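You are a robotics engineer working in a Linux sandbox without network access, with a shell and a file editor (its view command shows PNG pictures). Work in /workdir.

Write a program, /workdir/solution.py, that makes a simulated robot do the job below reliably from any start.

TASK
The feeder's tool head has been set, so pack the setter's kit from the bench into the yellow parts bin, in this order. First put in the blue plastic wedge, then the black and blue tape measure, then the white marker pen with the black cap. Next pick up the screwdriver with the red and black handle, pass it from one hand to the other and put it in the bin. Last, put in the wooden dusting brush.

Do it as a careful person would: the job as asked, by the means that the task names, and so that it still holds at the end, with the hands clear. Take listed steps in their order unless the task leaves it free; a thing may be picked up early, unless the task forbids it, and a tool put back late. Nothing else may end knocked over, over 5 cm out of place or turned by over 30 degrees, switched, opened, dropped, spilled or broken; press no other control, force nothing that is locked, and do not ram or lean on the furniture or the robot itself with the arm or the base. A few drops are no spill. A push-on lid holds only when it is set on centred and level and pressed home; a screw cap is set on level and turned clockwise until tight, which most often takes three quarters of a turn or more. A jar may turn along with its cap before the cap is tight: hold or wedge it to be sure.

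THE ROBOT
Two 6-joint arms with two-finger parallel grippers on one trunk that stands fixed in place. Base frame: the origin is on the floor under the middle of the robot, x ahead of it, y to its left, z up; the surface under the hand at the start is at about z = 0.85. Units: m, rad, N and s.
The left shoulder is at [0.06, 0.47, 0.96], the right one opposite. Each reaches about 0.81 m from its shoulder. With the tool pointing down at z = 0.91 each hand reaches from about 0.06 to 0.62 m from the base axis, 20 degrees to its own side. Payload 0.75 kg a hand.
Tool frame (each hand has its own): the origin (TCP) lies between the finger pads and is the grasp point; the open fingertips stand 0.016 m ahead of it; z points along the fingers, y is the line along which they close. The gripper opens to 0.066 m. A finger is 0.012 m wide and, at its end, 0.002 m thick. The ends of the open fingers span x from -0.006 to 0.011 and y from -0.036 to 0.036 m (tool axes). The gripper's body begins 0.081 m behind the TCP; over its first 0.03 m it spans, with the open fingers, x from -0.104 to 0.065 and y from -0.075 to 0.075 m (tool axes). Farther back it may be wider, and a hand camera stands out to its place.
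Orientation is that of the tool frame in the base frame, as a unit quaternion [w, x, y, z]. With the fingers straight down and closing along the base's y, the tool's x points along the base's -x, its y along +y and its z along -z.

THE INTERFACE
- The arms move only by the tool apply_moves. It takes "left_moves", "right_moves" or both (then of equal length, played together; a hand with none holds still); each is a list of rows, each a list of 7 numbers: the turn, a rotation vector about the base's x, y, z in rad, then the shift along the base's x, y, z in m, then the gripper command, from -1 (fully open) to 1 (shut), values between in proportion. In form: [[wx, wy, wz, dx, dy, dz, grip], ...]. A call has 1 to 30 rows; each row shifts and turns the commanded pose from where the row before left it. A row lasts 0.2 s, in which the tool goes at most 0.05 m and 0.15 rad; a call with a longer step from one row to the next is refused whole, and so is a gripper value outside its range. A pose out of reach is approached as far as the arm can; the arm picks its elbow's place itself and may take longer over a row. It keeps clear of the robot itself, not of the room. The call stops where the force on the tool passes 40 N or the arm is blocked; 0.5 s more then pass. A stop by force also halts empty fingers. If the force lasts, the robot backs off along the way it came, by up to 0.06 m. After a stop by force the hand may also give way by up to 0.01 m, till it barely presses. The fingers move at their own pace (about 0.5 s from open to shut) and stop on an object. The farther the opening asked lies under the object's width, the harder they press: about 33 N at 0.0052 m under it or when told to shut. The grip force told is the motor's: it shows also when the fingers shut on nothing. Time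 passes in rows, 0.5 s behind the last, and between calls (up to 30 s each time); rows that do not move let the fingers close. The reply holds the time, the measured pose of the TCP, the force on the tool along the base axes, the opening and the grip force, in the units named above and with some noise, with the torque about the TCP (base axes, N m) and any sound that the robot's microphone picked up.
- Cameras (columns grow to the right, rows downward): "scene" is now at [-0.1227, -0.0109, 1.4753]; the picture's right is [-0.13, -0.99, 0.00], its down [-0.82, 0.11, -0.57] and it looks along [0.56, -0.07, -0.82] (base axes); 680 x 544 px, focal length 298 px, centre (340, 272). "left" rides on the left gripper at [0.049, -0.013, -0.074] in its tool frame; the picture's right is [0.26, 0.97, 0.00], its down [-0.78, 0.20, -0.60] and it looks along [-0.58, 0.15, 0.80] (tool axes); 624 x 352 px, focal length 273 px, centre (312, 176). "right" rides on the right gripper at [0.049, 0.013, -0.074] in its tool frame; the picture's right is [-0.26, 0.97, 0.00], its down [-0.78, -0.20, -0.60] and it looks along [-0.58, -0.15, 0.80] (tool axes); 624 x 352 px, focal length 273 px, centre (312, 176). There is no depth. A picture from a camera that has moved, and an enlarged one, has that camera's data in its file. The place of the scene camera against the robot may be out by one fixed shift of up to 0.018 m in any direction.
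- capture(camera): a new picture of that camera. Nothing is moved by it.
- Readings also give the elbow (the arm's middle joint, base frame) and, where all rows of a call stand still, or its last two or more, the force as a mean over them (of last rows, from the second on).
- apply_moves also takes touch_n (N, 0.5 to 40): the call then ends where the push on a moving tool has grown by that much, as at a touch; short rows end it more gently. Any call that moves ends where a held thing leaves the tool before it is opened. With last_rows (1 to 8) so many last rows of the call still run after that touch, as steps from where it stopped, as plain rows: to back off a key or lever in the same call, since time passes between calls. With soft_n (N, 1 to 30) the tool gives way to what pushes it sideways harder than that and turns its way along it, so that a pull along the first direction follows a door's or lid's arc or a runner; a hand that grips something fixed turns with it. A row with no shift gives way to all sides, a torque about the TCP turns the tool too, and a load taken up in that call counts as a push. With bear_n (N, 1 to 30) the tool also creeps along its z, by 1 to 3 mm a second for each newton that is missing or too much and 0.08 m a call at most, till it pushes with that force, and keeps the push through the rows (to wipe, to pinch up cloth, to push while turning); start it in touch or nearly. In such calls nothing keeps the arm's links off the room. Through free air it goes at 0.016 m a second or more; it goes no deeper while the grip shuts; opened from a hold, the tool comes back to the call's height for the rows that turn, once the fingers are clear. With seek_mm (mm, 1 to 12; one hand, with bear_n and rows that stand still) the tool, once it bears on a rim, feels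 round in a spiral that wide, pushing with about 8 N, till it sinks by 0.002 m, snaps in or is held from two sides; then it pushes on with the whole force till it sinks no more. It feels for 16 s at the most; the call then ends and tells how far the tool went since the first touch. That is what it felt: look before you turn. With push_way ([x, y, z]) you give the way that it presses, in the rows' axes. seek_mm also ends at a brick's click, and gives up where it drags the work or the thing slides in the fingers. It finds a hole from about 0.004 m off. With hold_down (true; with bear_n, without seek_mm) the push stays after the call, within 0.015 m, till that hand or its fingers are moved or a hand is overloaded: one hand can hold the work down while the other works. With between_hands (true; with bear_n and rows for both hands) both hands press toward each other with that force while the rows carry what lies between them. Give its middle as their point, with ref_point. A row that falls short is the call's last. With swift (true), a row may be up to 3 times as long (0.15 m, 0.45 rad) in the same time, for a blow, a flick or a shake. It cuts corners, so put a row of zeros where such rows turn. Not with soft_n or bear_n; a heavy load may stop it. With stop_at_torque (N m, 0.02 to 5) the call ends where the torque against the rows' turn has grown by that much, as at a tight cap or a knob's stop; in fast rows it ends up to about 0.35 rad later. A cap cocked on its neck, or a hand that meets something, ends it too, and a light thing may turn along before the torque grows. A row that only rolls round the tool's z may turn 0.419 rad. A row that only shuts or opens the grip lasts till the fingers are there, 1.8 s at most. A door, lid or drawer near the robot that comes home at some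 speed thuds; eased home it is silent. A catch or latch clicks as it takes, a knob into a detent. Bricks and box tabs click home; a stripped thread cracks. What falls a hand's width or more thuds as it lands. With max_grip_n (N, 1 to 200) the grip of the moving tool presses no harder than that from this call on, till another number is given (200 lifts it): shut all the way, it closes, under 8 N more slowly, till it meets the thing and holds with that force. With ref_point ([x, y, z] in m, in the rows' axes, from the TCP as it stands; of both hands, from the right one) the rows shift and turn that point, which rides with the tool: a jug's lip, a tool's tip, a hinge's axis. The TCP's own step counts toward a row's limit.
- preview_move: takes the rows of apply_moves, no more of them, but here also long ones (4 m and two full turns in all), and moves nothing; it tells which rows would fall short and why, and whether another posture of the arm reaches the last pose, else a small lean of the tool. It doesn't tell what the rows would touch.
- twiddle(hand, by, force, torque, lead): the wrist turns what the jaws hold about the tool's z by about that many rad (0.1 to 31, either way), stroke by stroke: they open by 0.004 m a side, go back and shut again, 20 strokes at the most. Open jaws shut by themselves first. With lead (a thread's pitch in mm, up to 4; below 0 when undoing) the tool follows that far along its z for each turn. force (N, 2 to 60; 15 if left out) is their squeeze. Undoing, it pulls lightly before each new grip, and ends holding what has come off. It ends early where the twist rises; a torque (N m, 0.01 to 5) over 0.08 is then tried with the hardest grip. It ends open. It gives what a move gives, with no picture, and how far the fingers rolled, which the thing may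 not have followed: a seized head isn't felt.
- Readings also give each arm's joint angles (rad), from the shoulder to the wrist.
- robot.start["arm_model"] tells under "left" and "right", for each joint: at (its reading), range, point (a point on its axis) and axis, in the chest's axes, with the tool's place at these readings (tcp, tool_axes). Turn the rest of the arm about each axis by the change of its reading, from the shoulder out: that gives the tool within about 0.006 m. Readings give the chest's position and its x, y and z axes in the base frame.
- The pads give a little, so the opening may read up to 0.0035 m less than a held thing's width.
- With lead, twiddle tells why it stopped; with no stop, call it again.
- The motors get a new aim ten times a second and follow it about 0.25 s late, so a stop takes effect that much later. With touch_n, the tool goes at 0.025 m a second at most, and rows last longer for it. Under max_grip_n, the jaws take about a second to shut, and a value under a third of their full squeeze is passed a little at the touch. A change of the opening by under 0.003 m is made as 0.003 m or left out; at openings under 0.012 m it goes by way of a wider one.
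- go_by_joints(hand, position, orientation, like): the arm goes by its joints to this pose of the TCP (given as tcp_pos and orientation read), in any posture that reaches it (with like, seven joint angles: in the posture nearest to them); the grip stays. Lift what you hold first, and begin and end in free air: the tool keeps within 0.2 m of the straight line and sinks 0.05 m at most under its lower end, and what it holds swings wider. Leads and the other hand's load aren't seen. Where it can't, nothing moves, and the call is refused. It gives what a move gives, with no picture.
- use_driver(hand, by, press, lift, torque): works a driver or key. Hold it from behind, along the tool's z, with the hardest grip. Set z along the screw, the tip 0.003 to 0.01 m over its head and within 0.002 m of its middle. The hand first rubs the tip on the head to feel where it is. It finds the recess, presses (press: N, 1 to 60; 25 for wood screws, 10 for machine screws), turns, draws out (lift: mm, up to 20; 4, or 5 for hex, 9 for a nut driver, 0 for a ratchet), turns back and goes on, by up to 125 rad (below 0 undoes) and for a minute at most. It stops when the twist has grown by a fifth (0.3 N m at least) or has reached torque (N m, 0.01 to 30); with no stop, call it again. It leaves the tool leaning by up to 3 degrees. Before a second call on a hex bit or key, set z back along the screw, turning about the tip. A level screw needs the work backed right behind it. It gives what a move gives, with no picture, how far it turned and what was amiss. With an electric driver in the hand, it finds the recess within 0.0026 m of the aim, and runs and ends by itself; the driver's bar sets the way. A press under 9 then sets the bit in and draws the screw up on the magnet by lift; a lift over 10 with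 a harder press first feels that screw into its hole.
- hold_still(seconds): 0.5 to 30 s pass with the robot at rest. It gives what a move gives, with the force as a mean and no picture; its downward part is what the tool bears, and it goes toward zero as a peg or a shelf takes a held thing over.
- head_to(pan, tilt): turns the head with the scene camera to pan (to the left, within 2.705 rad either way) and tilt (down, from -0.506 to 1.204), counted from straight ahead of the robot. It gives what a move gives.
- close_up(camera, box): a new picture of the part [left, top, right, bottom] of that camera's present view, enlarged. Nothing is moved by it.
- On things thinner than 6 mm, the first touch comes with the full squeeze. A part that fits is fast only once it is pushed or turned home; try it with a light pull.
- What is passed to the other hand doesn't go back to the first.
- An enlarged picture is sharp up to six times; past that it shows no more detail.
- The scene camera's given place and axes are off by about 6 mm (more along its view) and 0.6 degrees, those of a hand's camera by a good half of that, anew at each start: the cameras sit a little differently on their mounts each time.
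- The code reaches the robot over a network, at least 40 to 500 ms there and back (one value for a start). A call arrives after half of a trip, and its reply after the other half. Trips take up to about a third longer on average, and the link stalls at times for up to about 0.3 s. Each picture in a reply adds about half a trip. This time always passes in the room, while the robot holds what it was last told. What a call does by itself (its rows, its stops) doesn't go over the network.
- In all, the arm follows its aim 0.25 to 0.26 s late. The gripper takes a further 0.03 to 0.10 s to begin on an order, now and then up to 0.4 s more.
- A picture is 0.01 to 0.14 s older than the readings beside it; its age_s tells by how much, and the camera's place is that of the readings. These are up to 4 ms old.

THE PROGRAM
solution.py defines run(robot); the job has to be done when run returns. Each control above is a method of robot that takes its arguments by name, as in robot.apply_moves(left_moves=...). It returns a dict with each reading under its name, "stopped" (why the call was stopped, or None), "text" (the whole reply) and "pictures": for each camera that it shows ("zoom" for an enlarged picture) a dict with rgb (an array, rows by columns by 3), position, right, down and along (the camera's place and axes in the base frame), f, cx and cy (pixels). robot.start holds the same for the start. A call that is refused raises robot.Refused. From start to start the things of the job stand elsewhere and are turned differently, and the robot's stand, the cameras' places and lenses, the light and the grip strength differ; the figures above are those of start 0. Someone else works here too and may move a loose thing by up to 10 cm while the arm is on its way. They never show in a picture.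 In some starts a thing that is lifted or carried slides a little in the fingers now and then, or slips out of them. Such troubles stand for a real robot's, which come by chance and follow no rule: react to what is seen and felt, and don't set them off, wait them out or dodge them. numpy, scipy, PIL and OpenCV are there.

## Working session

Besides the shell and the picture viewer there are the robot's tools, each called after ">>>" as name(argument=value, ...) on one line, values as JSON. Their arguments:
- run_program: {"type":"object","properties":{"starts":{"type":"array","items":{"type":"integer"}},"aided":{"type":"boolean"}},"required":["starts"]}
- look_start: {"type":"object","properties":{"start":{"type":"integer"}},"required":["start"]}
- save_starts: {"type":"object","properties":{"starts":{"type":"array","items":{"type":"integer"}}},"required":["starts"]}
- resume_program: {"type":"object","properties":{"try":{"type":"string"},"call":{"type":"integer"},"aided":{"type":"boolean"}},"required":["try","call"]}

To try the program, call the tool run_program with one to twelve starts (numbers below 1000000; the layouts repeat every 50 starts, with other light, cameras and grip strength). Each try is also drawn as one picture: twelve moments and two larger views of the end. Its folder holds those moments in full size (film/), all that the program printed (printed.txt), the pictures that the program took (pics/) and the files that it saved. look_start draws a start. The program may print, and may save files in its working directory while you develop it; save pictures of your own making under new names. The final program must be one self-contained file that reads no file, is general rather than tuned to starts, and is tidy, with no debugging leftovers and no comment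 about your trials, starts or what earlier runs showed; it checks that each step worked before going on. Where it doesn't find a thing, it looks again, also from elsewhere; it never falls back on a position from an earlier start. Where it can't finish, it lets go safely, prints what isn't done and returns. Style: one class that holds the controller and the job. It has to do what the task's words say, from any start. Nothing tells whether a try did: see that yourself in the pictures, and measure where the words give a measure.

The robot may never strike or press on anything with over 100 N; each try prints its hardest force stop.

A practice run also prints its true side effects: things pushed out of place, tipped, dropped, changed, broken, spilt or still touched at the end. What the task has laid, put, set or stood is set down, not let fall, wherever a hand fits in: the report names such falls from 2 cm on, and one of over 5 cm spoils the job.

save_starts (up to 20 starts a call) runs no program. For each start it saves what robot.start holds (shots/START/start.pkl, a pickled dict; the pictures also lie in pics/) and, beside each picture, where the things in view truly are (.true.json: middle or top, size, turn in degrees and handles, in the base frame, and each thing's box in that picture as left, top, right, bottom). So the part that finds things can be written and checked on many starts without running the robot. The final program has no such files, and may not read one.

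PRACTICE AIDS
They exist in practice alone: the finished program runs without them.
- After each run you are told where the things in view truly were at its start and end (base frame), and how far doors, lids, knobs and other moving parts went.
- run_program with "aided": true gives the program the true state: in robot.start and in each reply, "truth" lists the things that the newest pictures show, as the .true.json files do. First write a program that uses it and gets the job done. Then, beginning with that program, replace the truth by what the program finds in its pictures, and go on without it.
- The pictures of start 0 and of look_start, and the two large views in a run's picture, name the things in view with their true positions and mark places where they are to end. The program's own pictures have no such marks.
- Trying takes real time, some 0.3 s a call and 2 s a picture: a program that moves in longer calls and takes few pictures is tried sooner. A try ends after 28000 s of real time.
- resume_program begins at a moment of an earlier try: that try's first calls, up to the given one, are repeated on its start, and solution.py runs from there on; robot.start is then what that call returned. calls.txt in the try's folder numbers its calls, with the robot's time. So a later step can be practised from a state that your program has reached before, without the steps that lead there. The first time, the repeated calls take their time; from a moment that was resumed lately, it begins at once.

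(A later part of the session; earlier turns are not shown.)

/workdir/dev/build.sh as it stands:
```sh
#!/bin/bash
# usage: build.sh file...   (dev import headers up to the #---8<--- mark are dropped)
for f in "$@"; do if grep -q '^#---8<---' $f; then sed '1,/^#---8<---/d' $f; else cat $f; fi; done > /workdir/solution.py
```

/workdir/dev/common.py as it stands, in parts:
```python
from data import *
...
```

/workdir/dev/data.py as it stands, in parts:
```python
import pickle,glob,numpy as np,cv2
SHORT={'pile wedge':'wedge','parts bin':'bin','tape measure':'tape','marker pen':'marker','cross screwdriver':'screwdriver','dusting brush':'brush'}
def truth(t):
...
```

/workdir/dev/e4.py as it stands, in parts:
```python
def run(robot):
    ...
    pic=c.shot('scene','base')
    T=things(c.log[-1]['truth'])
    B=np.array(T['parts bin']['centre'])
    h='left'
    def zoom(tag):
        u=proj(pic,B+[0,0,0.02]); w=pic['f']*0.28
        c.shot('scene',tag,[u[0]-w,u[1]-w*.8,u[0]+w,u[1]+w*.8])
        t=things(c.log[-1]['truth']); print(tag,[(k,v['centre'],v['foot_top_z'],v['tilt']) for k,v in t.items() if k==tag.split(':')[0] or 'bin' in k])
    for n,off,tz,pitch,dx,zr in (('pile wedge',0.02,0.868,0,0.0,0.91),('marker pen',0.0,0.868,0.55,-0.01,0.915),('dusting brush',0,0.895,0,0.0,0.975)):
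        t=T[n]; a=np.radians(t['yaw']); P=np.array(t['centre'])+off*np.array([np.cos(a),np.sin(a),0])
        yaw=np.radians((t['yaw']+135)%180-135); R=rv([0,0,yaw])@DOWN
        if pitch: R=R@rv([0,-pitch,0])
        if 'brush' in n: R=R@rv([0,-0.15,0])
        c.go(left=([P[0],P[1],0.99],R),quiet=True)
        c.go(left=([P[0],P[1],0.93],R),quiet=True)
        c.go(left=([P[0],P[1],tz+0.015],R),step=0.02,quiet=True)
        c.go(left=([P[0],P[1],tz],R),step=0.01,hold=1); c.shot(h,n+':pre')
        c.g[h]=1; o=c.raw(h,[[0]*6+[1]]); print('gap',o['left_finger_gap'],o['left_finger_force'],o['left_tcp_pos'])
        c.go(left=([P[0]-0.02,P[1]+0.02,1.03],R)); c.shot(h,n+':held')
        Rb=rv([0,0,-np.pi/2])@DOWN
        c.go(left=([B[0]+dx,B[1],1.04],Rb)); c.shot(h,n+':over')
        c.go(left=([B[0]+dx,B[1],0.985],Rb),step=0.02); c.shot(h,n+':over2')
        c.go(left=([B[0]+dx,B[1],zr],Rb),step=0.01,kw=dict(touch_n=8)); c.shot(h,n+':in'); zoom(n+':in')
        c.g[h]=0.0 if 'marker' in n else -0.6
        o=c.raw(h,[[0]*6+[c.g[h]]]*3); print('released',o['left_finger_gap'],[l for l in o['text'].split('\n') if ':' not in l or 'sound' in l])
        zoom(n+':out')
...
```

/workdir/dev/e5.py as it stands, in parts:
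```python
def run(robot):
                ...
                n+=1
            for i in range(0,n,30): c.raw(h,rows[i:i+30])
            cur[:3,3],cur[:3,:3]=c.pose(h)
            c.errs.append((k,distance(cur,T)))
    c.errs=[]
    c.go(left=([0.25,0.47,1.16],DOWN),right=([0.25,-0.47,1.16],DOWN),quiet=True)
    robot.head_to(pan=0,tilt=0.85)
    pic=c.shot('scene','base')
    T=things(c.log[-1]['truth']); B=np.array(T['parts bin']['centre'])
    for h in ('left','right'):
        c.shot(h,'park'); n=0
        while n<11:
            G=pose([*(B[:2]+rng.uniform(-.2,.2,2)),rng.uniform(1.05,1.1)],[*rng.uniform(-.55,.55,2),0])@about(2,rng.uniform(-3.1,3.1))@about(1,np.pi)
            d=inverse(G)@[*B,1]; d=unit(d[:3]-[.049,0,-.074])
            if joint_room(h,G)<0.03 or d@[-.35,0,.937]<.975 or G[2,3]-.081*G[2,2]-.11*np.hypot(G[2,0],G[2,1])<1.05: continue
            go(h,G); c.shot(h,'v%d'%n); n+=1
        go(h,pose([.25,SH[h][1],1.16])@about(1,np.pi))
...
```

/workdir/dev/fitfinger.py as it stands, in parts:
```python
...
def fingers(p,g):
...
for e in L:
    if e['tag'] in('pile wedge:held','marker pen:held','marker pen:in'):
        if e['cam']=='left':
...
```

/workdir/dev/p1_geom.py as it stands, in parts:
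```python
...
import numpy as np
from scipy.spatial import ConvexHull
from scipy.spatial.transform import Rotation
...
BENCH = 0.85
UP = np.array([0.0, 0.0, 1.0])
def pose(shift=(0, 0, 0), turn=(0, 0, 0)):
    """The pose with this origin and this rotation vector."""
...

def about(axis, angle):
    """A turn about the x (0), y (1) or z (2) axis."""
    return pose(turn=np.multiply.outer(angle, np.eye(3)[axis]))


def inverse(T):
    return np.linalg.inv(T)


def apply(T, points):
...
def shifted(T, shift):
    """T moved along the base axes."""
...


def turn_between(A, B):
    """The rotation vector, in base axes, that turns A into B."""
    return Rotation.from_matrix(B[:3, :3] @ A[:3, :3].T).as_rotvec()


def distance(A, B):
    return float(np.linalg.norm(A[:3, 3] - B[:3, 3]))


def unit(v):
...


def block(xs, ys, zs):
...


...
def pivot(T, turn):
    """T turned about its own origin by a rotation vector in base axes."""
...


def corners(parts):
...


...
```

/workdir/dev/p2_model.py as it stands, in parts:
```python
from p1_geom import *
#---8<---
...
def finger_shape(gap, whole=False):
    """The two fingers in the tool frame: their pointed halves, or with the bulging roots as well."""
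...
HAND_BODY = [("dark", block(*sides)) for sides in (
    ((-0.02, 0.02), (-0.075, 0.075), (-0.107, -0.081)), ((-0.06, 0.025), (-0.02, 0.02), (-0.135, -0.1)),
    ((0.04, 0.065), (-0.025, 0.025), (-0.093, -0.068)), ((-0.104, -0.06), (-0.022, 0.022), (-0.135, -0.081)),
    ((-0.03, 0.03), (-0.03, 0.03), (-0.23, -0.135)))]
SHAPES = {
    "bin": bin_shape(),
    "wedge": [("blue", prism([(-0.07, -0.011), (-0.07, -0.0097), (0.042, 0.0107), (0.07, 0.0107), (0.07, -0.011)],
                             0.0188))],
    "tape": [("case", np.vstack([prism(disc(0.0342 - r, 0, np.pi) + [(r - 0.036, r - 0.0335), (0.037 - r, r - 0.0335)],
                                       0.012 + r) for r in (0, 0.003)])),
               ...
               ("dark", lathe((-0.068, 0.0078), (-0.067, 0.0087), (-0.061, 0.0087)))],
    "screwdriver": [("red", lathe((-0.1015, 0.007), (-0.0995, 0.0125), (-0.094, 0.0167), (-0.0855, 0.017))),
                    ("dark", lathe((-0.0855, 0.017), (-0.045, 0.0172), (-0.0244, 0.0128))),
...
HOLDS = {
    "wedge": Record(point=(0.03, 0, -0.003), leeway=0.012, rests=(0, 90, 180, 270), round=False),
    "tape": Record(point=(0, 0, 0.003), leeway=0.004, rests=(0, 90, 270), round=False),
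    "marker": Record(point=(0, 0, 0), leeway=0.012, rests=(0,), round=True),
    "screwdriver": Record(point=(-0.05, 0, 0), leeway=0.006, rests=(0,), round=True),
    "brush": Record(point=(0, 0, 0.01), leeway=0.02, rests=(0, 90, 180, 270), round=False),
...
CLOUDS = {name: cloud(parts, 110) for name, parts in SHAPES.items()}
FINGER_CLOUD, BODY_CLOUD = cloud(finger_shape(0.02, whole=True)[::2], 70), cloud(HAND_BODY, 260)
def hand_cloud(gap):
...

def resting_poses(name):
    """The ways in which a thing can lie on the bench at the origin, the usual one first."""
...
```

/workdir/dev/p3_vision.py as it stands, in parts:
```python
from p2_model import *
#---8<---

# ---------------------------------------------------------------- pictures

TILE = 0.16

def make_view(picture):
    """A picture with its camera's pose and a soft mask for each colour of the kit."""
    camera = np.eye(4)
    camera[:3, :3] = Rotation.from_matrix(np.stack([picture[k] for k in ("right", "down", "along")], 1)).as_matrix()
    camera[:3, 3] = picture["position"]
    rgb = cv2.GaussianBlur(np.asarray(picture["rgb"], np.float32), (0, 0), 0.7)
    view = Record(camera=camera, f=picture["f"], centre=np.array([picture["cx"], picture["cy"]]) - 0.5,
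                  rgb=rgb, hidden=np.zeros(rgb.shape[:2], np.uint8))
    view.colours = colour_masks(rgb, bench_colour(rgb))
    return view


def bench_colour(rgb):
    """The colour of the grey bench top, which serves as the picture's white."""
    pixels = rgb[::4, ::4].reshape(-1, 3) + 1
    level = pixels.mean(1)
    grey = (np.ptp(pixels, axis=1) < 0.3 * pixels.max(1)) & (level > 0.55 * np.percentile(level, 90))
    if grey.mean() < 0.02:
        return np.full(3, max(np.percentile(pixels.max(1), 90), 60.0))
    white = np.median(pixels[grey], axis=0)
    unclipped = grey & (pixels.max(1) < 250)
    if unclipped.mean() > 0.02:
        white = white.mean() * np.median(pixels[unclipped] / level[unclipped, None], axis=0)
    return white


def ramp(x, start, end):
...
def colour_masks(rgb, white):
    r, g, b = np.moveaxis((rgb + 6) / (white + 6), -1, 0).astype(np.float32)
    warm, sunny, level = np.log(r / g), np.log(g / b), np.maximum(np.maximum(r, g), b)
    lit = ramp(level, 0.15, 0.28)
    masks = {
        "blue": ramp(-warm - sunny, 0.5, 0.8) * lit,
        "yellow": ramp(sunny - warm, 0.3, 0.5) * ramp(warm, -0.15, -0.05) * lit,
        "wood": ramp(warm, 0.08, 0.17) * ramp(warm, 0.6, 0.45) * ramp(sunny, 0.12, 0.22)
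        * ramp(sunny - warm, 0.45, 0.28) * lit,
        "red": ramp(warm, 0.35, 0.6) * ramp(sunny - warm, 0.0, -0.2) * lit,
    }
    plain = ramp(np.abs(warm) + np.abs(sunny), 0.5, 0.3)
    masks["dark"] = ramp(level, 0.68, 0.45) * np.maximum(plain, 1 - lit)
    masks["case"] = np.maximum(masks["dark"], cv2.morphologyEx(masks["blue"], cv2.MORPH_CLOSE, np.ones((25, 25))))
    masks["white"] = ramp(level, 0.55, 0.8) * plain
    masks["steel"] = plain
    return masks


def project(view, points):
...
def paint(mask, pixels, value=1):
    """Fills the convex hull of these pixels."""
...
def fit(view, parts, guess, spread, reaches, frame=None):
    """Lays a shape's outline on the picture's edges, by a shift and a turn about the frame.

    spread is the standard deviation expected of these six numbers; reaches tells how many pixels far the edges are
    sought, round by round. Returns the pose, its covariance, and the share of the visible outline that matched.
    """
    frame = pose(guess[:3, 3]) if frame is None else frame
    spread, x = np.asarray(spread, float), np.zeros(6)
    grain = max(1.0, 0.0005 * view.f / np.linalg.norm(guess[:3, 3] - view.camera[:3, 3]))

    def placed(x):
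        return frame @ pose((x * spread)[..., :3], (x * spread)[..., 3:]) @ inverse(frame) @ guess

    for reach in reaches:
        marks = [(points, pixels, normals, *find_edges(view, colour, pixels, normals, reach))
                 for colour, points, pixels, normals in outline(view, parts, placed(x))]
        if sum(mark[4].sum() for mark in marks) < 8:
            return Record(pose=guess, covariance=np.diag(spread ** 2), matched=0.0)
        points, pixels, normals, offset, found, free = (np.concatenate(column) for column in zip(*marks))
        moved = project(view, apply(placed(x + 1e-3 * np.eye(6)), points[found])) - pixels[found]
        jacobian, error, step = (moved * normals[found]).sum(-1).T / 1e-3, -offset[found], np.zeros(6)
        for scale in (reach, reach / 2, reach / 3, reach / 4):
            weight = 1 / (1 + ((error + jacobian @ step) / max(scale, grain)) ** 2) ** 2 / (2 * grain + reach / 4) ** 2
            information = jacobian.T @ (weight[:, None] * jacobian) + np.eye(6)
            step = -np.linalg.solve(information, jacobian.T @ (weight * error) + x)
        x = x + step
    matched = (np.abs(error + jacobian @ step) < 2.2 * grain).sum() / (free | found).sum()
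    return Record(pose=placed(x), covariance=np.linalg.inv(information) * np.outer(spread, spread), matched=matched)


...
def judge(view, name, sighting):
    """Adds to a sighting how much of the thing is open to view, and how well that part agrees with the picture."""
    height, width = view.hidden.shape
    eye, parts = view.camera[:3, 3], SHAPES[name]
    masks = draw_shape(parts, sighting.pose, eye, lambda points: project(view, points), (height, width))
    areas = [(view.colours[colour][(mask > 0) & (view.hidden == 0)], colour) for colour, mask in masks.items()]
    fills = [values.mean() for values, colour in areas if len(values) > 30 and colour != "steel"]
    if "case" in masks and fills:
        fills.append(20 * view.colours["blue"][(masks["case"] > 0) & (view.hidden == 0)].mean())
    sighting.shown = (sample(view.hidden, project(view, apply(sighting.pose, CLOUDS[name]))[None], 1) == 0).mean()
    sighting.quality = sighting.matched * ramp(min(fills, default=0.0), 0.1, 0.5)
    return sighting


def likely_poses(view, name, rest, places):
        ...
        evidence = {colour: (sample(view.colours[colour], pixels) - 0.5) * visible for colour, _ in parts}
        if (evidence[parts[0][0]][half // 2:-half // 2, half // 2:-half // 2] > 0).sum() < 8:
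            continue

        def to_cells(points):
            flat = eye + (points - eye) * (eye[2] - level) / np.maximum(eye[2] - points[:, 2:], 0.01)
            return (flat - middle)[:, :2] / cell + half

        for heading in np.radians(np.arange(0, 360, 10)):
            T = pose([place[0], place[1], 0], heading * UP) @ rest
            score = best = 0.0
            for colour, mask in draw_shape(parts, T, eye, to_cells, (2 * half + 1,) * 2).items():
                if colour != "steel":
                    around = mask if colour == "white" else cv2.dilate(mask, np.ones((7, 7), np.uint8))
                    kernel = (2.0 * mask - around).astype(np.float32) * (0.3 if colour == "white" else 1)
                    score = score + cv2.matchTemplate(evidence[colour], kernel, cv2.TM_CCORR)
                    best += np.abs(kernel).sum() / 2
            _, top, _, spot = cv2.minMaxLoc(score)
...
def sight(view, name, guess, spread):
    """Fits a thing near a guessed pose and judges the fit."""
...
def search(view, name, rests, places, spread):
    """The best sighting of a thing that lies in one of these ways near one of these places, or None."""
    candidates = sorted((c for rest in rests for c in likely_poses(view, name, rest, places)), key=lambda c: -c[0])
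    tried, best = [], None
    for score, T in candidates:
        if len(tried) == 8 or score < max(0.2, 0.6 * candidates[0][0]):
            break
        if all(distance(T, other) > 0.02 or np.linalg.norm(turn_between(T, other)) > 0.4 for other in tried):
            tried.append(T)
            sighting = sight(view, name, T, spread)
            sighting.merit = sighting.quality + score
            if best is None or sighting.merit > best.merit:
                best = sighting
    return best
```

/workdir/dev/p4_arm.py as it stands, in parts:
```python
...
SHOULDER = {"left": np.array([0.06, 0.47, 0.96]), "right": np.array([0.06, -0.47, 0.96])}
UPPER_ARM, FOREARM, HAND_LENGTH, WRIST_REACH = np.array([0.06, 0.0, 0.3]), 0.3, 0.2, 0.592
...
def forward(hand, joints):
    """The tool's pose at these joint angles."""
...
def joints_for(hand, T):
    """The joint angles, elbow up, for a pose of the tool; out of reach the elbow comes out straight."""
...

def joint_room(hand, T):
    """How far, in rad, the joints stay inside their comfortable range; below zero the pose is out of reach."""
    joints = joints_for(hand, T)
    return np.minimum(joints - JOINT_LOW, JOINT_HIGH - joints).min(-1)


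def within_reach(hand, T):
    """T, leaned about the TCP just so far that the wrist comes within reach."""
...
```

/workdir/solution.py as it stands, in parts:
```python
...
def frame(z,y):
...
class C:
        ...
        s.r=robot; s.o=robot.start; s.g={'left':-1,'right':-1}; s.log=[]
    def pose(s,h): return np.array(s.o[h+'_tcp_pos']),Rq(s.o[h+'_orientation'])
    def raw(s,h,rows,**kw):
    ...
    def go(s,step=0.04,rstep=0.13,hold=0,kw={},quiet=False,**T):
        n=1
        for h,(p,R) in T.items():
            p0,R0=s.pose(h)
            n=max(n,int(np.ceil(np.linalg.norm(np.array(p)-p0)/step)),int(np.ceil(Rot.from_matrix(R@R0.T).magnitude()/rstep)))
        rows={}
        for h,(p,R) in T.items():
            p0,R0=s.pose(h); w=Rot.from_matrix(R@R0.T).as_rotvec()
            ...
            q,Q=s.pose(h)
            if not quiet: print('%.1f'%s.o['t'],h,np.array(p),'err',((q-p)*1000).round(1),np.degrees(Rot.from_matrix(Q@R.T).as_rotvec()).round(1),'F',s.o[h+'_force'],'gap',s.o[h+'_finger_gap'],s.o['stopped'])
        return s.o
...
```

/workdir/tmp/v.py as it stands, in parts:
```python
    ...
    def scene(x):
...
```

View /workdir/tmp/a.png

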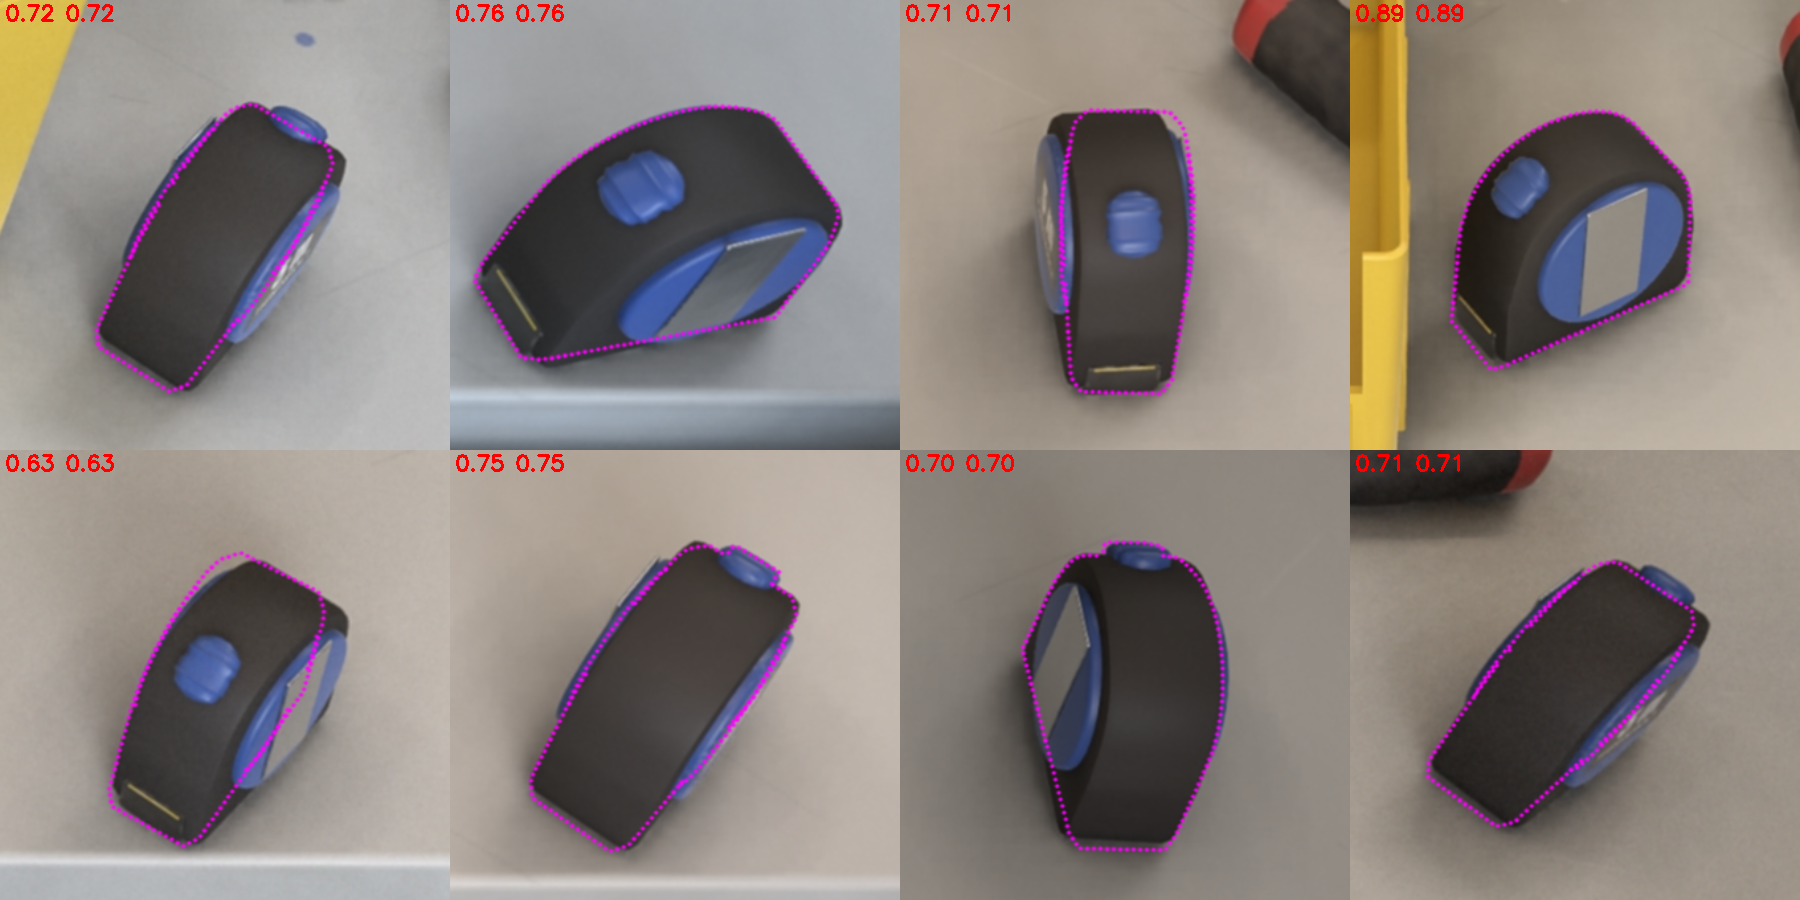

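```bash
cd /workdir/dev; python3 - <<'E'
s=open('p3_vision.py').read()
s=s.replace('''    masks["case"] = np.maximum(masks["dark"], cv2.morphologyEx(masks["blue"], cv2.MORPH_CLOSE, np.ones((25, 25))))
''','''    masks["bluish"] = ramp(-warm - sunny, 0.15, 0.35) * lit
    masks["case"] = np.maximum(ramp(level, 0.68, 0.45) * ramp(sunny, 0.5, 0.3) * ramp(warm, 0.5, 0.3),
                               np.maximum(1 - lit, cv2.morphologyEx(masks["bluish"], cv2.MORPH_CLOSE, np.ones((19, 19)))))
''')
s=s.replace('''        fills.append(20 * view.colours["blue"][(masks["case"] > 0) & (view.hidden == 0)].mean())
''','''        area = (masks["case"] > 0) & (view.hidden == 0)
        fills += [15 * view.colours["bluish"][area].mean(), 1.5 * view.colours["dark"][area].mean()]
''')
open('p3_vision.py','w').write(s)
E
python3 t_show.py; python3 t_search.py | sed 's/marke.*| screw/screw/; s/| brush.*//; s/wedge.*| tape/tape/; s/| screw.*//' | grep tape
```

```text
    1 tape q0.00 m0.62 sc0.67 sh1.00 e[ 37 486  -1] y-136 
    2 tape q0.82 m0.82 sc0.84 sh1.00 e[-5  4  1] y179 
    1 tape q0.00 m0.38 sc0.65 sh1.00 e[267 502   1] y-117 
    2 tape q0.83 m0.83 sc0.90 sh1.00 e[ 9 -2  4] y-4 
    1 tape q0.44 m0.44 sc0.49 sh0.98 e[-212  659    0] y-105 
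    2 tape q0.86 m0.86 sc0.84 sh1.00 e[-1 -1  1] y-1 
    1 tape q0.00 m0.39 sc0.55 sh1.00 e[102 295   1] y105 
    2 tape q0.78 m0.78 sc0.79 sh1.00 e[-2 17  3] y-5 
    1 tape q0.00 m0.78 sc0.75 sh1.00 e[132 387  -1] y52 | marke q0.93 m0.93 sc0.83 sh1.00 e[14 19  0] y0 
    2 tape q0.85 m0.85 sc0.81 sh1.00 e[12 18  0] y-3 
    1 tape q0.32 m0.32 sc0.50 sh1.00 e[-120  366    0] y-46 
    2 tape q0.85 m0.85 sc0.88 sh1.00 e[-5 -7  2] y-4 
    1 tape q0.00 m0.53 sc0.70 sh1.00 e[ 30 625  -2] y26 
    2 tape q0.86 m0.86 sc0.75 sh1.00 e[ -5 -15   0] y3 
    1 tape q0.42 m0.42 sc0.48 sh1.00 e[-181  519    0] y137 
    2 tape q0.74 m0.74 sc0.85 sh1.00 e[19 -5 -1] y-0 
```

View /workdir/tmp/a.png

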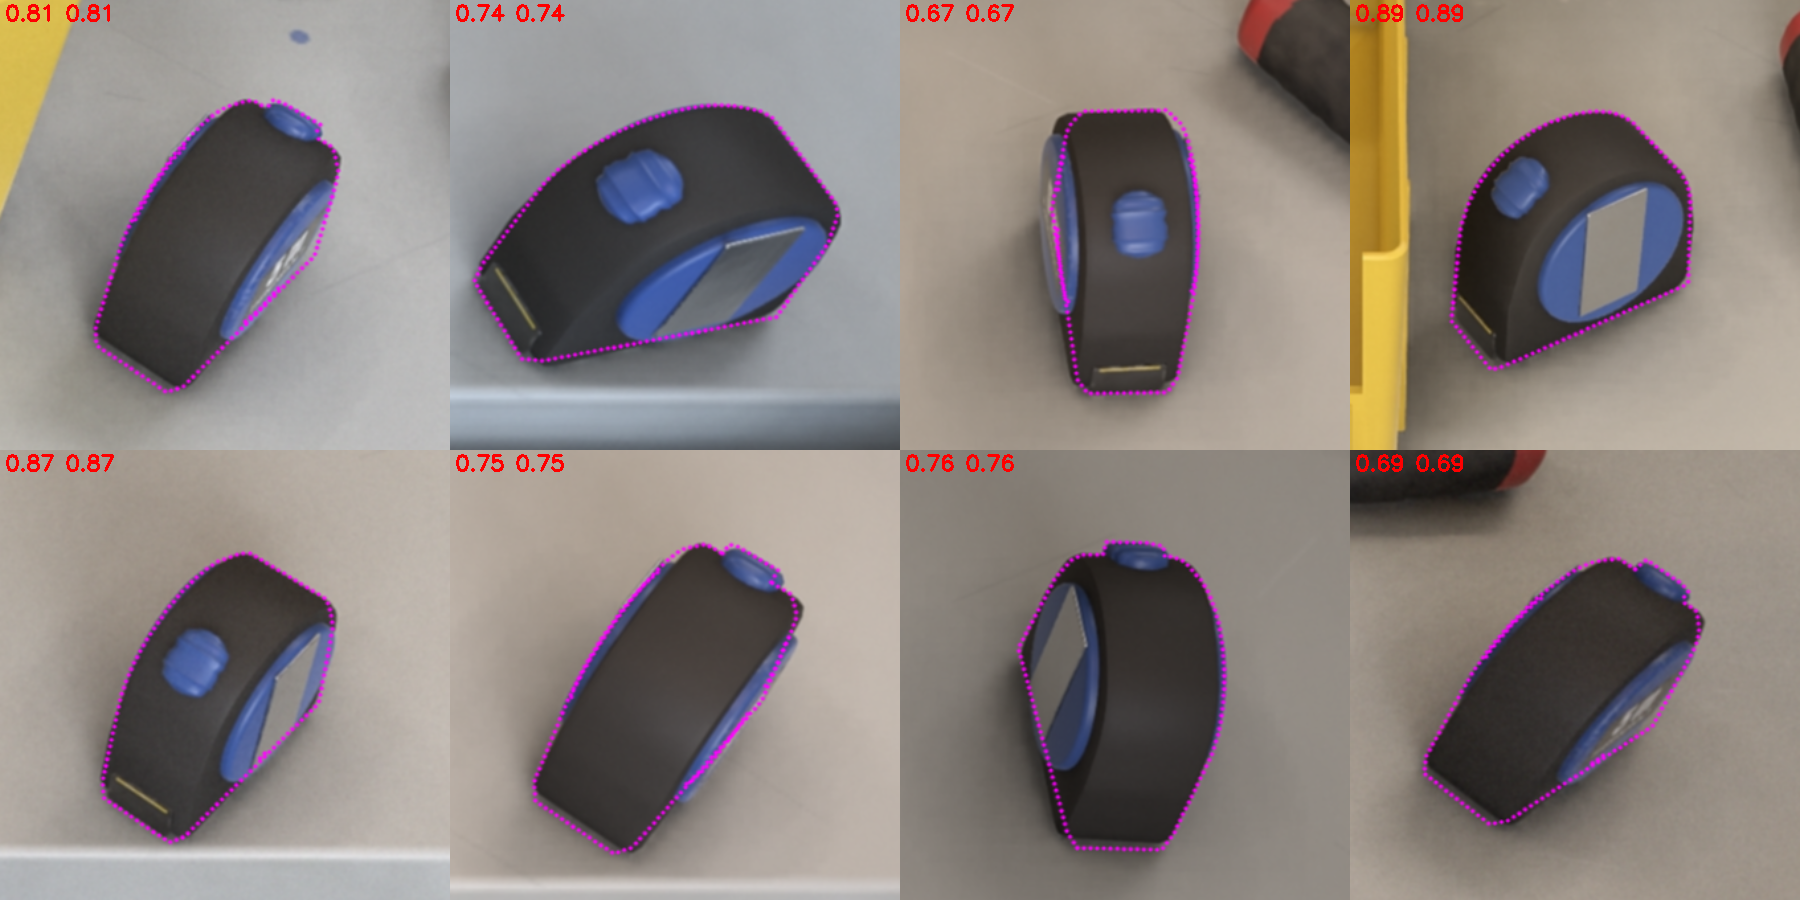

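```bash
cd /workdir/dev; python3 - <<'E'
s=open('p3_vision.py').read()
s=s.replace('''    sought, round by round. Returns the pose, its covariance, and the share of the visible outline that matched.
''','''    sought, round by round. Returns the pose, the share of the visible outline that matched, and what the edges
    alone say of the six numbers (reading, with its covariance).
''')
s=s.replace("return Record(pose=guess, covariance=np.diag(spread ** 2), matched=0.0)","return Record(guess=guess, pose=guess, matched=0.0)")
s=s.replace('''    return Record(pose=placed(x), covariance=np.linalg.inv(information) * np.outer(spread, spread), matched=matched)
''','''    doubt = np.linalg.inv(information - 0.99 * np.eye(6))
    return Record(guess=guess, pose=placed(x), matched=matched, reading=spread * (doubt @ information @ x),
                  covariance=doubt * np.outer(spread, spread))
''')
open('p3_vision.py','w').write(s)
s=open('p1_geom.py').read()
s=s.replace("Rotation.from_matrix(B[:3, :3] @ A[:3, :3].T).as_rotvec()","Rotation.from_matrix(B[..., :3, :3] @ np.swapaxes(A[..., :3, :3], -1, -2)).as_rotvec()")
s=s.replace("    return float(np.linalg.norm(A[:3, 3] - B[:3, 3]))\n",'''    return np.linalg.norm((A - B)[..., :3, 3], axis=-1)


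def angle_between(A, B):
    return np.linalg.norm(turn_between(A, B), axis=-1)


def heading(T):
    return np.arctan2(T[1, 0], T[0, 0])
''')
s=s.replace('''def about(axis, angle):
    """A turn about the x (0), y (1) or z (2) axis."""
    return pose(turn=np.multiply.outer(angle, np.eye(3)[axis]))
''','''def about(axis, angle):
    """A turn about the x (0), y (1) or z (2) axis."""
    T = np.zeros(np.shape(angle) + (4, 4))
    i, j = (axis + 1) % 3, (axis + 2) % 3
    T[..., axis, axis] = T[..., 3, 3] = 1
    T[..., i, i] = T[..., j, j] = np.cos(angle)
    T[..., j, i], T[..., i, j] = np.sin(angle), -np.sin(angle)
    return T
''')
open('p1_geom.py','w').write(s)
s=open('p3_vision.py').read()
s=s.replace("np.linalg.norm(turn_between(T, other))","angle_between(T, other)").replace("for heading in np","for yaw in np").replace("heading * UP","yaw * UP")
open('p3_vision.py','w').write(s)
s=open('p4_arm.py').read()
s+='''

def line(hand, start, end, step):
    """Poses along the straight way from start to end, without the start."""
    share = np.linspace(0, 1, 2 + int(distance(start, end) / step))[1:, None]
    return within_reach(hand, shifted(pivot(start, share * turn_between(start, end)), share * (end - start)[:3, 3]))


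def paced(hand, joints):
    """Poses, one for each row of a move, along the way through these joint angles."""
    def resampled(joints, marks, at):
        return np.stack([np.interp(at, marks, column) for column in joints.T], 1)

    fine = resampled(joints, np.arange(len(joints)), np.linspace(0, len(joints) - 1, 12 * len(joints)))
    poses = forward(hand, fine)
    rows = np.maximum(distance(poses[:-1], poses[1:]) / 0.035, angle_between(poses[:-1], poses[1:]) / 0.12)
    rows = np.concatenate([[0], np.cumsum(rows + 1e-9)])
    return forward(hand, resampled(fine, rows, np.linspace(0, rows[-1], int(rows[-1]) + 2)))
'''
open('p4_arm.py','w').write(s)
E
cat > p5_plan.py <<'E'
from p3_vision import *
from p4_arm import *
#---8<---


# ---------------------------------------------------------------- planning
# Costs are in metres of height that a thing is let go above its resting place; other drawbacks are weighed alike.

GRID, GRID_ORIGIN, GRID_SIZE = 0.002, np.array([-0.1, -0.9]), (900, 600)
DOWN = about(1, np.pi)
FULL_GAP = 0.066
BIN_FLOOR, BIN_RIM, BIN_INSIDE = BENCH + 0.004, BENCH + 0.125, np.array([0.07, 0.111])
PLACE_RANGES = [(-0.05, 0.05), (-0.095, 0.095), (-3.3, 3.3), (-0.8, 0.8), (-1.0, 1.0)]


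def relief(things, margin):
    """A height map of the bench with these (name, pose) things on it, each widened by the margin."""
    heights = np.full(GRID_SIZE, BENCH, np.float32)
    for points in sorted((apply(T, p) for name, T in things for _, p in SHAPES[name]), key=lambda p: p[:, 2].max()):
        paint(heights, (points[:, :2] - GRID_ORIGIN) / GRID, float(points[:, 2].max()))
    size = 2 * round(margin / GRID) + 1
    return cv2.dilate(heights, cv2.getStructuringElement(cv2.MORPH_ELLIPSE, (size, size)))


def headroom(heights, T, points):
    """How far the points, at the poses T, could sink before they touch the height map."""
    world = T[..., :3, :].astype(np.float32) @ np.vstack([points.T, np.ones(len(points))]).astype(np.float32)
    column, row = (np.clip((world[..., i, :] - float(GRID_ORIGIN[i])) / GRID + 0.5, 0, GRID_SIZE[1 - i] - 1)
                   .astype(np.int32) for i in (0, 1))
    return (world[..., 2, :] - heights[row, column]).min(-1)


def minimise(cost, ranges, rng):
    """An evolutionary search; cost takes one array for each parameter. Returns the best ones and their cost."""
    low, high = np.transpose(ranges)
    trials = rng.uniform(low, high, (12000, len(low)))
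    for step in (0.2, 0.15, 0.1, 0.07, 0.05, 0.03, 0.02, 0.01, 0.0):
        costs = cost(*trials.T)
        best = trials[np.argsort(costs)[:150]]
        children = np.repeat(best, 16, axis=0)
        changes = rng.normal(size=children.shape) * (rng.random(children.shape) < 0.5) * step * (high - low)
        trials = np.vstack([best, np.clip(children + changes, low, high)])
    return best[0], float(costs.min())


def strain(hand, T):
    """A penalty for poses that the arm can't take."""
    wrist = np.linalg.norm(T[..., :3, 3] - HAND_LENGTH * T[..., :3, 2] - SHOULDER[hand], axis=-1)
    return 10 * np.maximum(wrist - WRIST_REACH, 0) + np.maximum(-joint_room(hand, T), 0)


def strain_from_above(hand, T):
    """A penalty for poses that the arm can't take, or can't come down to."""
    return strain(hand, T) + strain(hand, within_reach(hand, shifted(T, 0.12 * UP)))


def width_between_fingers(name, hold):
    """The width of a thing where it is gripped; hold is its pose in the tool frame."""
    points = apply(hold, CLOUDS[name])
    return float(np.ptp(points[np.argsort(np.hypot(points[:, 0], points[:, 2]))[:30], 1]))


def grasp_poses(name, P, along, pitch, roll, flip):
    """Grasps of a thing that lies at P: the tool's poses, and the thing's pose in the tool once it is gripped."""
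    point = apply(P, np.array(HOLDS[name].point) + np.multiply.outer(along, [1, 0, 0]))
    point[..., 2] = np.maximum(point[..., 2] + 0.007, BENCH + 0.0185)
    level = pose(point) @ about(2, heading(P))
    hand = about(1, pitch) @ about(2, np.pi * (flip > 0)) @ DOWN
    return level @ about(0, roll) @ hand, inverse(level @ hand) @ P


def grasp_cost(hand, heights, gap, G, pitch, roll):
    """How awkward these grasps are among the things on the height map."""
    clash = np.maximum(-0.002 - headroom(heights, G, hand_cloud(gap)), 0)
    clash += np.maximum(0.015 - headroom(heights, G, BODY_CLOUD), 0)
    return 0.015 * pitch ** 2 + 0.03 * np.abs(roll) + 0.1 * roll ** 2 + 10 * clash + strain_from_above(hand, G)


def placing(hand, name, hold, pit, x, y, yaw, slope, roll):
    """Lowers a held thing into the bin as far as it and the hand go: the tool's poses, and their costs.

    The last five parameters give the thing's place and attitude in the bin's frame.
    """
    inner = pose(np.stack([x, y, 0 * x], -1)) @ about(2, yaw) @ about(1, slope) @ about(0, roll) @ pit.attitude
    P = pit.pose @ inner
    T = P @ inverse(hold)
    under_thing = headroom(pit.heights, P, CLOUDS[name])
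    sink = np.minimum(under_thing, headroom(pit.heights, T, hand_cloud(pit.gap)) - 0.002)
    T = shifted(T, -np.multiply.outer(sink, UP))
    outside = np.abs(apply(inner, CLOUDS[name][:24])[..., :2]).max(-2) - BIN_INSIDE + 0.003
    height = apply(P, [HOLDS[name].point])[..., 0, 2] - sink - pit.lowest
    cost = height + 0.5 * (under_thing - sink) + 0.01 * slope ** 2 + 0.02 * roll ** 2 * (not HOLDS[name].round)
    cost += pit.aside * (0.15 - np.abs(x) - np.abs(y)) + pit.lengthwise * np.abs(np.cos(yaw))
    return T, cost + 5 * np.maximum(outside, 0).sum(-1) + strain_from_above(hand, T)


def handle_hold(along, pitch, flip):
    """A round thing's pose in the tool when it is gripped in the air at this place on its axis."""
    grip = pose(np.multiply.outer(along, [1, 0, 0]) + 0.003 * UP) @ about(1, pitch) @ about(2, np.pi * (flip > 0))
    return inverse(grip @ DOWN)


def backed(T, by):
    """T drawn back along the fingers."""
    return T @ pose(-by * UP)


def room_between_hands(giver_hold, taker_hold, rolls):
    """For each roll of the taker about the held thing's axis, how close the two hands come during the pass."""
    giver = cKDTree(apply(inverse(giver_hold), np.vstack([hand_cloud(0.03), hand_cloud(FULL_GAP)])))
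    points = np.vstack([hand_cloud(0.03)] + [hand_cloud(FULL_GAP) - back * UP for back in (0, 0.015, 0.03, 0.06)])
    return np.array([giver.query(apply(about(0, roll) @ inverse(taker_hold), points))[0].min() for roll in rolls])
E
sed -i 's/from scipy.spatial import ConvexHull/from scipy.spatial import ConvexHull, cKDTree/' p1_geom.py
cat > p6_job.py <<'E'
from p5_plan import *
#---8<---


# ---------------------------------------------------------------- the job

KIT = {"wedge": "blue wedge", "tape": "tape measure", "marker": "marker pen", "screwdriver": "screwdriver",
       "brush": "dusting brush"}
OTHER = {"left": "right", "right": "left"}
PARKED = {hand: pose([0.25, SHOULDER[hand][1], 1.16]) @ DOWN for hand in OTHER}
SAFE_HEIGHT = BIN_RIM + 0.035
BENCH_TILES = np.array([(x, y) for x in np.arange(0.24, 0.8, TILE) for y in np.arange(-0.64, 0.65, TILE)])

# What is estimated: each arm's joint offsets, the scene camera's shift and turn, each thing's x, y and heading.
SLOTS = {"left": slice(0, 6), "right": slice(6, 12), "scene": slice(12, 18),
         **{name: slice(18 + 3 * i, 21 + 3 * i) for i, name in enumerate(SHAPES)}}
JOINT_DOUBT, JOINT_DRIFT = np.radians([0.8, 0.9, 0.9, 2.2, 2.2, 2.2]), np.radians([0.08, 0.12, 0.12, 0.25, 0.25, 0.25])
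SCENE_DOUBT, PLACE_DOUBT = np.array([0.011, 0.011, 0.013, 0.01, 0.01, 0.01]), np.array([0.05, 0.05, 0.3])
SIGHT_DOUBT = np.array([0.001, 0.001, 0.001, 0.005, 0.005, 0.005])


class KitPacker:
    """Packs the setter's kit into the parts bin."""

    def __init__(self, robot):
        self.robot, self.readings = robot, robot.start
        self.rng = np.random.default_rng(0)
        self.gaps = dict.fromkeys(OTHER, FULL_GAP)      # the openings last asked for
        self.held = dict.fromkeys(OTHER)                # for each hand, the name and the hold of what it carries
        self.poses = {}                                 # the bin, and the things that lie on the bench
        self.packed = {}                                # the things in the bin, with their poses in its frame
        self.taker = None                               # the hand that the screwdriver has been passed to
        self.errors = np.zeros(18)
        self.covariance = np.diag(np.concatenate([JOINT_DOUBT, JOINT_DOUBT, SCENE_DOUBT] + [PLACE_DOUBT] * 6) ** 2)
        self.given_mounts = {hand: inverse(self.reported(hand)) @ camera_pose(robot.start["pictures"][hand])
                             for hand in OTHER}
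        self.mounts, self.mount_match = dict(self.given_mounts), dict.fromkeys(OTHER, 0.7)
        self.practised = set()                          # the hands whose cameras have seen the bin
        self.scene = None                               # the scene camera's whole view

    # ------------------------------------------------------------ moving

    def reported(self, hand):
        w, x, y, z = self.readings[hand + "_orientation"]
        return pose(self.readings[hand + "_tcp_pos"], Rotation.from_quat([x, y, z, w]).as_rotvec())

    def joints(self, hand):
        return joints_for(hand, self.reported(hand)) + self.errors[SLOTS[hand]]

    def tool(self, hand):
        """Where the tool truly is."""
        return forward(hand, self.joints(hand))

    def gap(self, hand):
        return self.readings[hand + "_finger_gap"]

    def holding(self, hand):
        return self.held[hand] is not None and self.gap(hand) > 0.003

    def outer_points(self, hand):
        """The hand and what it carries, as points in the tool frame."""
        points, held = hand_cloud(self.gap(hand)), self.held[hand]
        return np.vstack([points, apply(held.hold, CLOUDS[held.name])]) if held else points

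    def send(self, hand, rows, **options):
        grip = 1 - 2 * self.gaps[hand] / FULL_GAP
        moves = [[float(value) for value in (*row, grip)] for row in rows]
        self.readings = self.robot.apply_moves(**{hand + "_moves": moves}, **options)
        return self.readings["stopped"] is None

    def open_to(self, hand, gap):
        """Sets the fingers' opening; 0 grips."""
        self.gaps[hand] = min(gap, FULL_GAP)
        for _ in range(4):
            before = self.gap(hand)
            self.send(hand, np.zeros((3, 6)))
            if min(abs(self.gap(hand) - before), abs(self.gap(hand) - self.gaps[hand])) < 0.002:
                break

    def follow(self, hand, path, **options):
        """Moves through these true poses, from wherever the tool is. False if it was stopped."""
        joints = np.vstack([self.joints(hand), joints_for(hand, np.asarray(path))]) - self.errors[SLOTS[hand]]
        poses = paced(hand, joints)
        for first in range(0, len(poses) - 1, 30):
            part = poses[first:first + 31]
            rows = np.hstack([turn_between(part[:-1], part[1:]), np.diff(part[:, :3, 3], axis=0)])
            if not self.send(hand, rows, **options) or distance(self.reported(hand), part[-1]) > 0.04:
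                return False
        return True

    def settle(self, hand, goal, tolerance=0.002, **options):
        """Works off what the soft joints leave of a move."""
        for attempt in range(3):
            now = self.tool(hand)
            askew = attempt == 0 and angle_between(now, goal) > 0.025
            if not askew and distance(now, goal) < tolerance:
                break
            self.follow(hand, [goal if askew else shifted(now, (goal - now)[:3, 3])], **options)

    def ease_to(self, hand, goal):
        """Goes straight to a pose in short stages that stop at a touch. Returns the distance that is left."""
        for stage in line(hand, self.tool(hand), goal, 0.03):
            if not any(self.follow(hand, [stage], touch_n=10) for _ in range(3)):
                break
        else:
            self.settle(hand, goal, touch_n=10)
        return distance(self.tool(hand), goal)

    def aloft(self, hand, T):
        """T raised till the hand and its load would pass over the bin."""
        for _ in range(3):
            lack = np.maximum(SAFE_HEIGHT - apply(T, self.outer_points(hand))[..., 2].min(-1), 0)
            T = within_reach(hand, shifted(T, np.multiply.outer(lack, UP)))
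        return T

    def rise(self, hand):
        now = self.tool(hand)
        return self.follow(hand, line(hand, now, self.aloft(hand, shifted(now, 0.01 * UP)), 0.015))

    def travel(self, hand, goal):
        """Goes to a pose in free air, over whatever stands in the way. False if the load was lost or it is stuck."""
        heights = relief(self.poses.items(), 0.02)
        for _ in range(3):
            now = self.tool(hand)
            path = forward(hand, np.linspace(self.joints(hand), joints_for(hand, goal), 24))
            if headroom(heights, path, self.outer_points(hand)).min() < 0.03:
                first, last = self.aloft(hand, now), self.aloft(hand, goal)
                across = forward(hand, np.linspace(joints_for(hand, first), joints_for(hand, last), 24))
                path = np.vstack([line(hand, now, first, 0.015), self.aloft(hand, across), line(hand, last, goal, 0.015)])
            arrived = self.follow(hand, path)
            if self.held[hand] and not self.holding(hand):
                return False
            if arrived:
                return True
        return False

    def park(self, hand):
        if distance(self.tool(hand), PARKED[hand]) > 0.04:
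            self.travel(hand, PARKED[hand])

    # ------------------------------------------------------------ seeing

    def camera(self, view, errors):
        """Where a view was truly taken from, given these errors."""
        own = errors[..., SLOTS[view.source]]
        if view.source == "scene":
            return view.given @ pose(own[..., :3], own[..., 3:])
        return forward(view.source, view.joints + own) @ self.mounts[view.source]

    def hand_view(self, hand):
        view = make_view(self.robot.capture(camera=hand)["pictures"][hand])
        view.source, view.joints = hand, joints_for(hand, view.camera @ inverse(self.given_mounts[hand]))
        if self.mount_match[hand] < 0.95 and self.gap(hand) > FULL_GAP - 0.002:
            self.measure_mount(view)
        view.camera = self.mounts[hand]
        for _, points in finger_shape(self.gap(hand), whole=True):
            paint(view.blind, project(view, points))
        view.blind = cv2.dilate(view.blind, np.ones((9, 9), np.uint8))
        self.covariance[SLOTS[hand], SLOTS[hand]] += np.diag(JOINT_DRIFT ** 2)
        return view

    def measure_mount(self, view):
        """Finds how a hand's camera sits, from the open fingers in its picture."""
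        hand = view.source
        view.camera, view.hidden = self.given_mounts[hand], np.ones_like(view.blind)
        view.hidden[:-72, 70:-70] = 0
        seen = fit(view, finger_shape(self.gap(hand)), np.eye(4), [0.002, 0.002, 0.004] + [0.003] * 3,
                   (24, 14, 8, 5, 4), frame=view.camera)
        if seen.matched > self.mount_match[hand]:
            self.mounts[hand], self.mount_match[hand] = inverse(seen.pose) @ view.camera, seen.matched

    def scene_view(self, points=None):
        """The scene camera's picture, enlarged to show these points if any are given."""
        if points is None:
            picture = self.robot.capture(camera="scene")["pictures"]["scene"]
        else:
            pixels, size = project(self.scene, points), np.array(self.scene.blind.shape[::-1])
            half = size / 2 * np.clip((np.ptp(pixels, axis=0) / size).max(), 0.25, 1)
            middle = np.clip((pixels.min(0) + pixels.max(0)) / 2, half, size - half)
            box = [int(edge) for edge in (*(middle - half), *(middle + half))]
            picture = self.robot.close_up(camera="scene", box=box)["pictures"]["zoom"]
        view = make_view(picture)
        view.source, view.given = "scene", view.camera
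        view.camera = self.camera(view, self.errors)
        for hand in OTHER:
            for points in arm_solids(hand, self.joints(hand), self.gap(hand)):
                paint(view.blind, project(view, points))
        return view

    def aim(self, view, name):
        """Readies a view for a look at one thing: whatever else is known in it counts as hidden."""
        view.camera, view.hidden = self.camera(view, self.errors), view.blind.copy()
        others = list(self.poses.items())
        others += [(held.name, self.tool(hand) @ held.hold) for hand, held in self.held.items() if held]
        carried = [held.name for held in self.held.values() if held]
        for other, T in others:
            in_front = name != "bin" and name not in carried or other in carried
            if other != name and in_front:
                middle = corners(SHAPES[other]).mean(0)
                paint(view.hidden, project(view, apply(T, middle + (corners(SHAPES[other]) - middle) * 1.06)))

    def apparent(self, view, name, guess, change):
        """How a thing would appear moved from the guess (shift and turn), were the estimate changed like this."""
        own = change[..., SLOTS[name]]
        P = pivot(shifted(self.poses[name], own * [1, 1, 0]), own * UP)
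        seen = view.camera @ inverse(self.camera(view, self.errors + change[..., :18])) @ P
        return np.hstack([(seen - guess)[..., :3, 3], turn_between(guess, seen)])

    def fuse(self, view, name, seen):
        """Improves the whole estimate by a sighting, unless the two contradict each other."""
        change = np.zeros(len(self.covariance))
        steps = np.vstack([change, 1e-4 * np.eye(len(change))])
        for _ in range(2):
            values = self.apparent(view, name, seen.guess, change + steps)
            jacobian = (values[1:] - values[0]).T / 1e-4
            miss = seen.reading - values[0] + jacobian @ change
            doubt = jacobian @ self.covariance @ jacobian.T + 4 * seen.covariance + np.diag(SIGHT_DOUBT ** 2)
            gain = self.covariance @ jacobian.T @ np.linalg.inv(doubt)
            change = gain @ miss
        seen.surprise = miss @ np.linalg.solve(doubt, miss)
        if seen.surprise > 30:
            return False
        self.covariance = self.covariance - gain @ doubt @ gain.T
        self.errors = self.errors + change[:18]
        for other, P in self.poses.items():
            self.poses[other] = pivot(shifted(P, change[SLOTS[other]] * [1, 1, 0]), change[SLOTS[other]] * UP)
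        return True

    def accept(self, view, name, seen):
        """Takes a sighting in; if it isn't where the thing was thought to be, the thing has been moved."""
        if name in self.poses and self.fuse(view, name, seen):
            return True
        before = dict(self.poses), self.covariance.copy()
        self.poses[name] = seen.guess
        self.covariance[SLOTS[name], :] = self.covariance[:, SLOTS[name]] = 0
        self.covariance[SLOTS[name], SLOTS[name]] = np.diag(PLACE_DOUBT ** 2)
        if self.fuse(view, name, seen):
            return True
        self.poses, self.covariance = before
        return False

    def spread(self, view):
        """How far a thing may appear shifted and turned from where it is looked for."""
        own = np.diag(self.covariance)[SLOTS[view.source]]
        lean = 0.02 + np.sqrt(own[3:].mean())
        return np.array([0.012, 0.012, 0.2 * lean, lean, lean, 0.12])

    def confirm(self, view, name):
        """Looks for a thing just where it is thought to be."""
        self.aim(view, name)
        seen = sight(view, name, self.poses[name], self.spread(view))
        return seen.quality > 0.65 and seen.shown > 0.25 and self.fuse(view, name, seen)

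    def discover(self, view, name, places):
        """Looks for a thing around these places, lying in any way."""
        self.aim(view, name)
        rests = resting_poses(name)
        seen = search(view, name, rests[:1], places, self.spread(view))
        if len(rests) > 1 and (seen is None or seen.quality < 0.7):
            seen = search(view, name, rests, places, self.spread(view))
        return seen is not None and seen.quality > 0.58 and seen.shown > 0.3 and self.accept(view, name, seen)

    def locate(self, view, name):
        """Looks for a thing where it was, and then as far around as someone may have moved it."""
        around = self.poses[name][:2, 3] + TILE / 2 * np.array([(-1, -1), (-1, 1), (1, -1), (1, 1)])
        return self.confirm(view, name) or self.discover(view, name, around)

    def take_stock(self, view, *apart_from):
        """Uses whichever known things a view shows to improve the estimate."""
        for name in list(self.poses):
            if name not in apart_from:
                self.confirm(view, name)

    def survey(self, names):
        """Looks over both halves of the bench, with the arms out of the way, for things not yet found."""
        for hand in OTHER:
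            self.park(hand)
        for sides in ((-0.08, 0.62), (-0.62, 0.08)):
            if any(name not in self.poses for name in names):
                view = self.scene_view(block((0.25, 0.75), sides, [BENCH]))
                places = BENCH_TILES[np.abs(BENCH_TILES[:, 1] - np.mean(sides)) < 0.42]
                self.take_stock(view)
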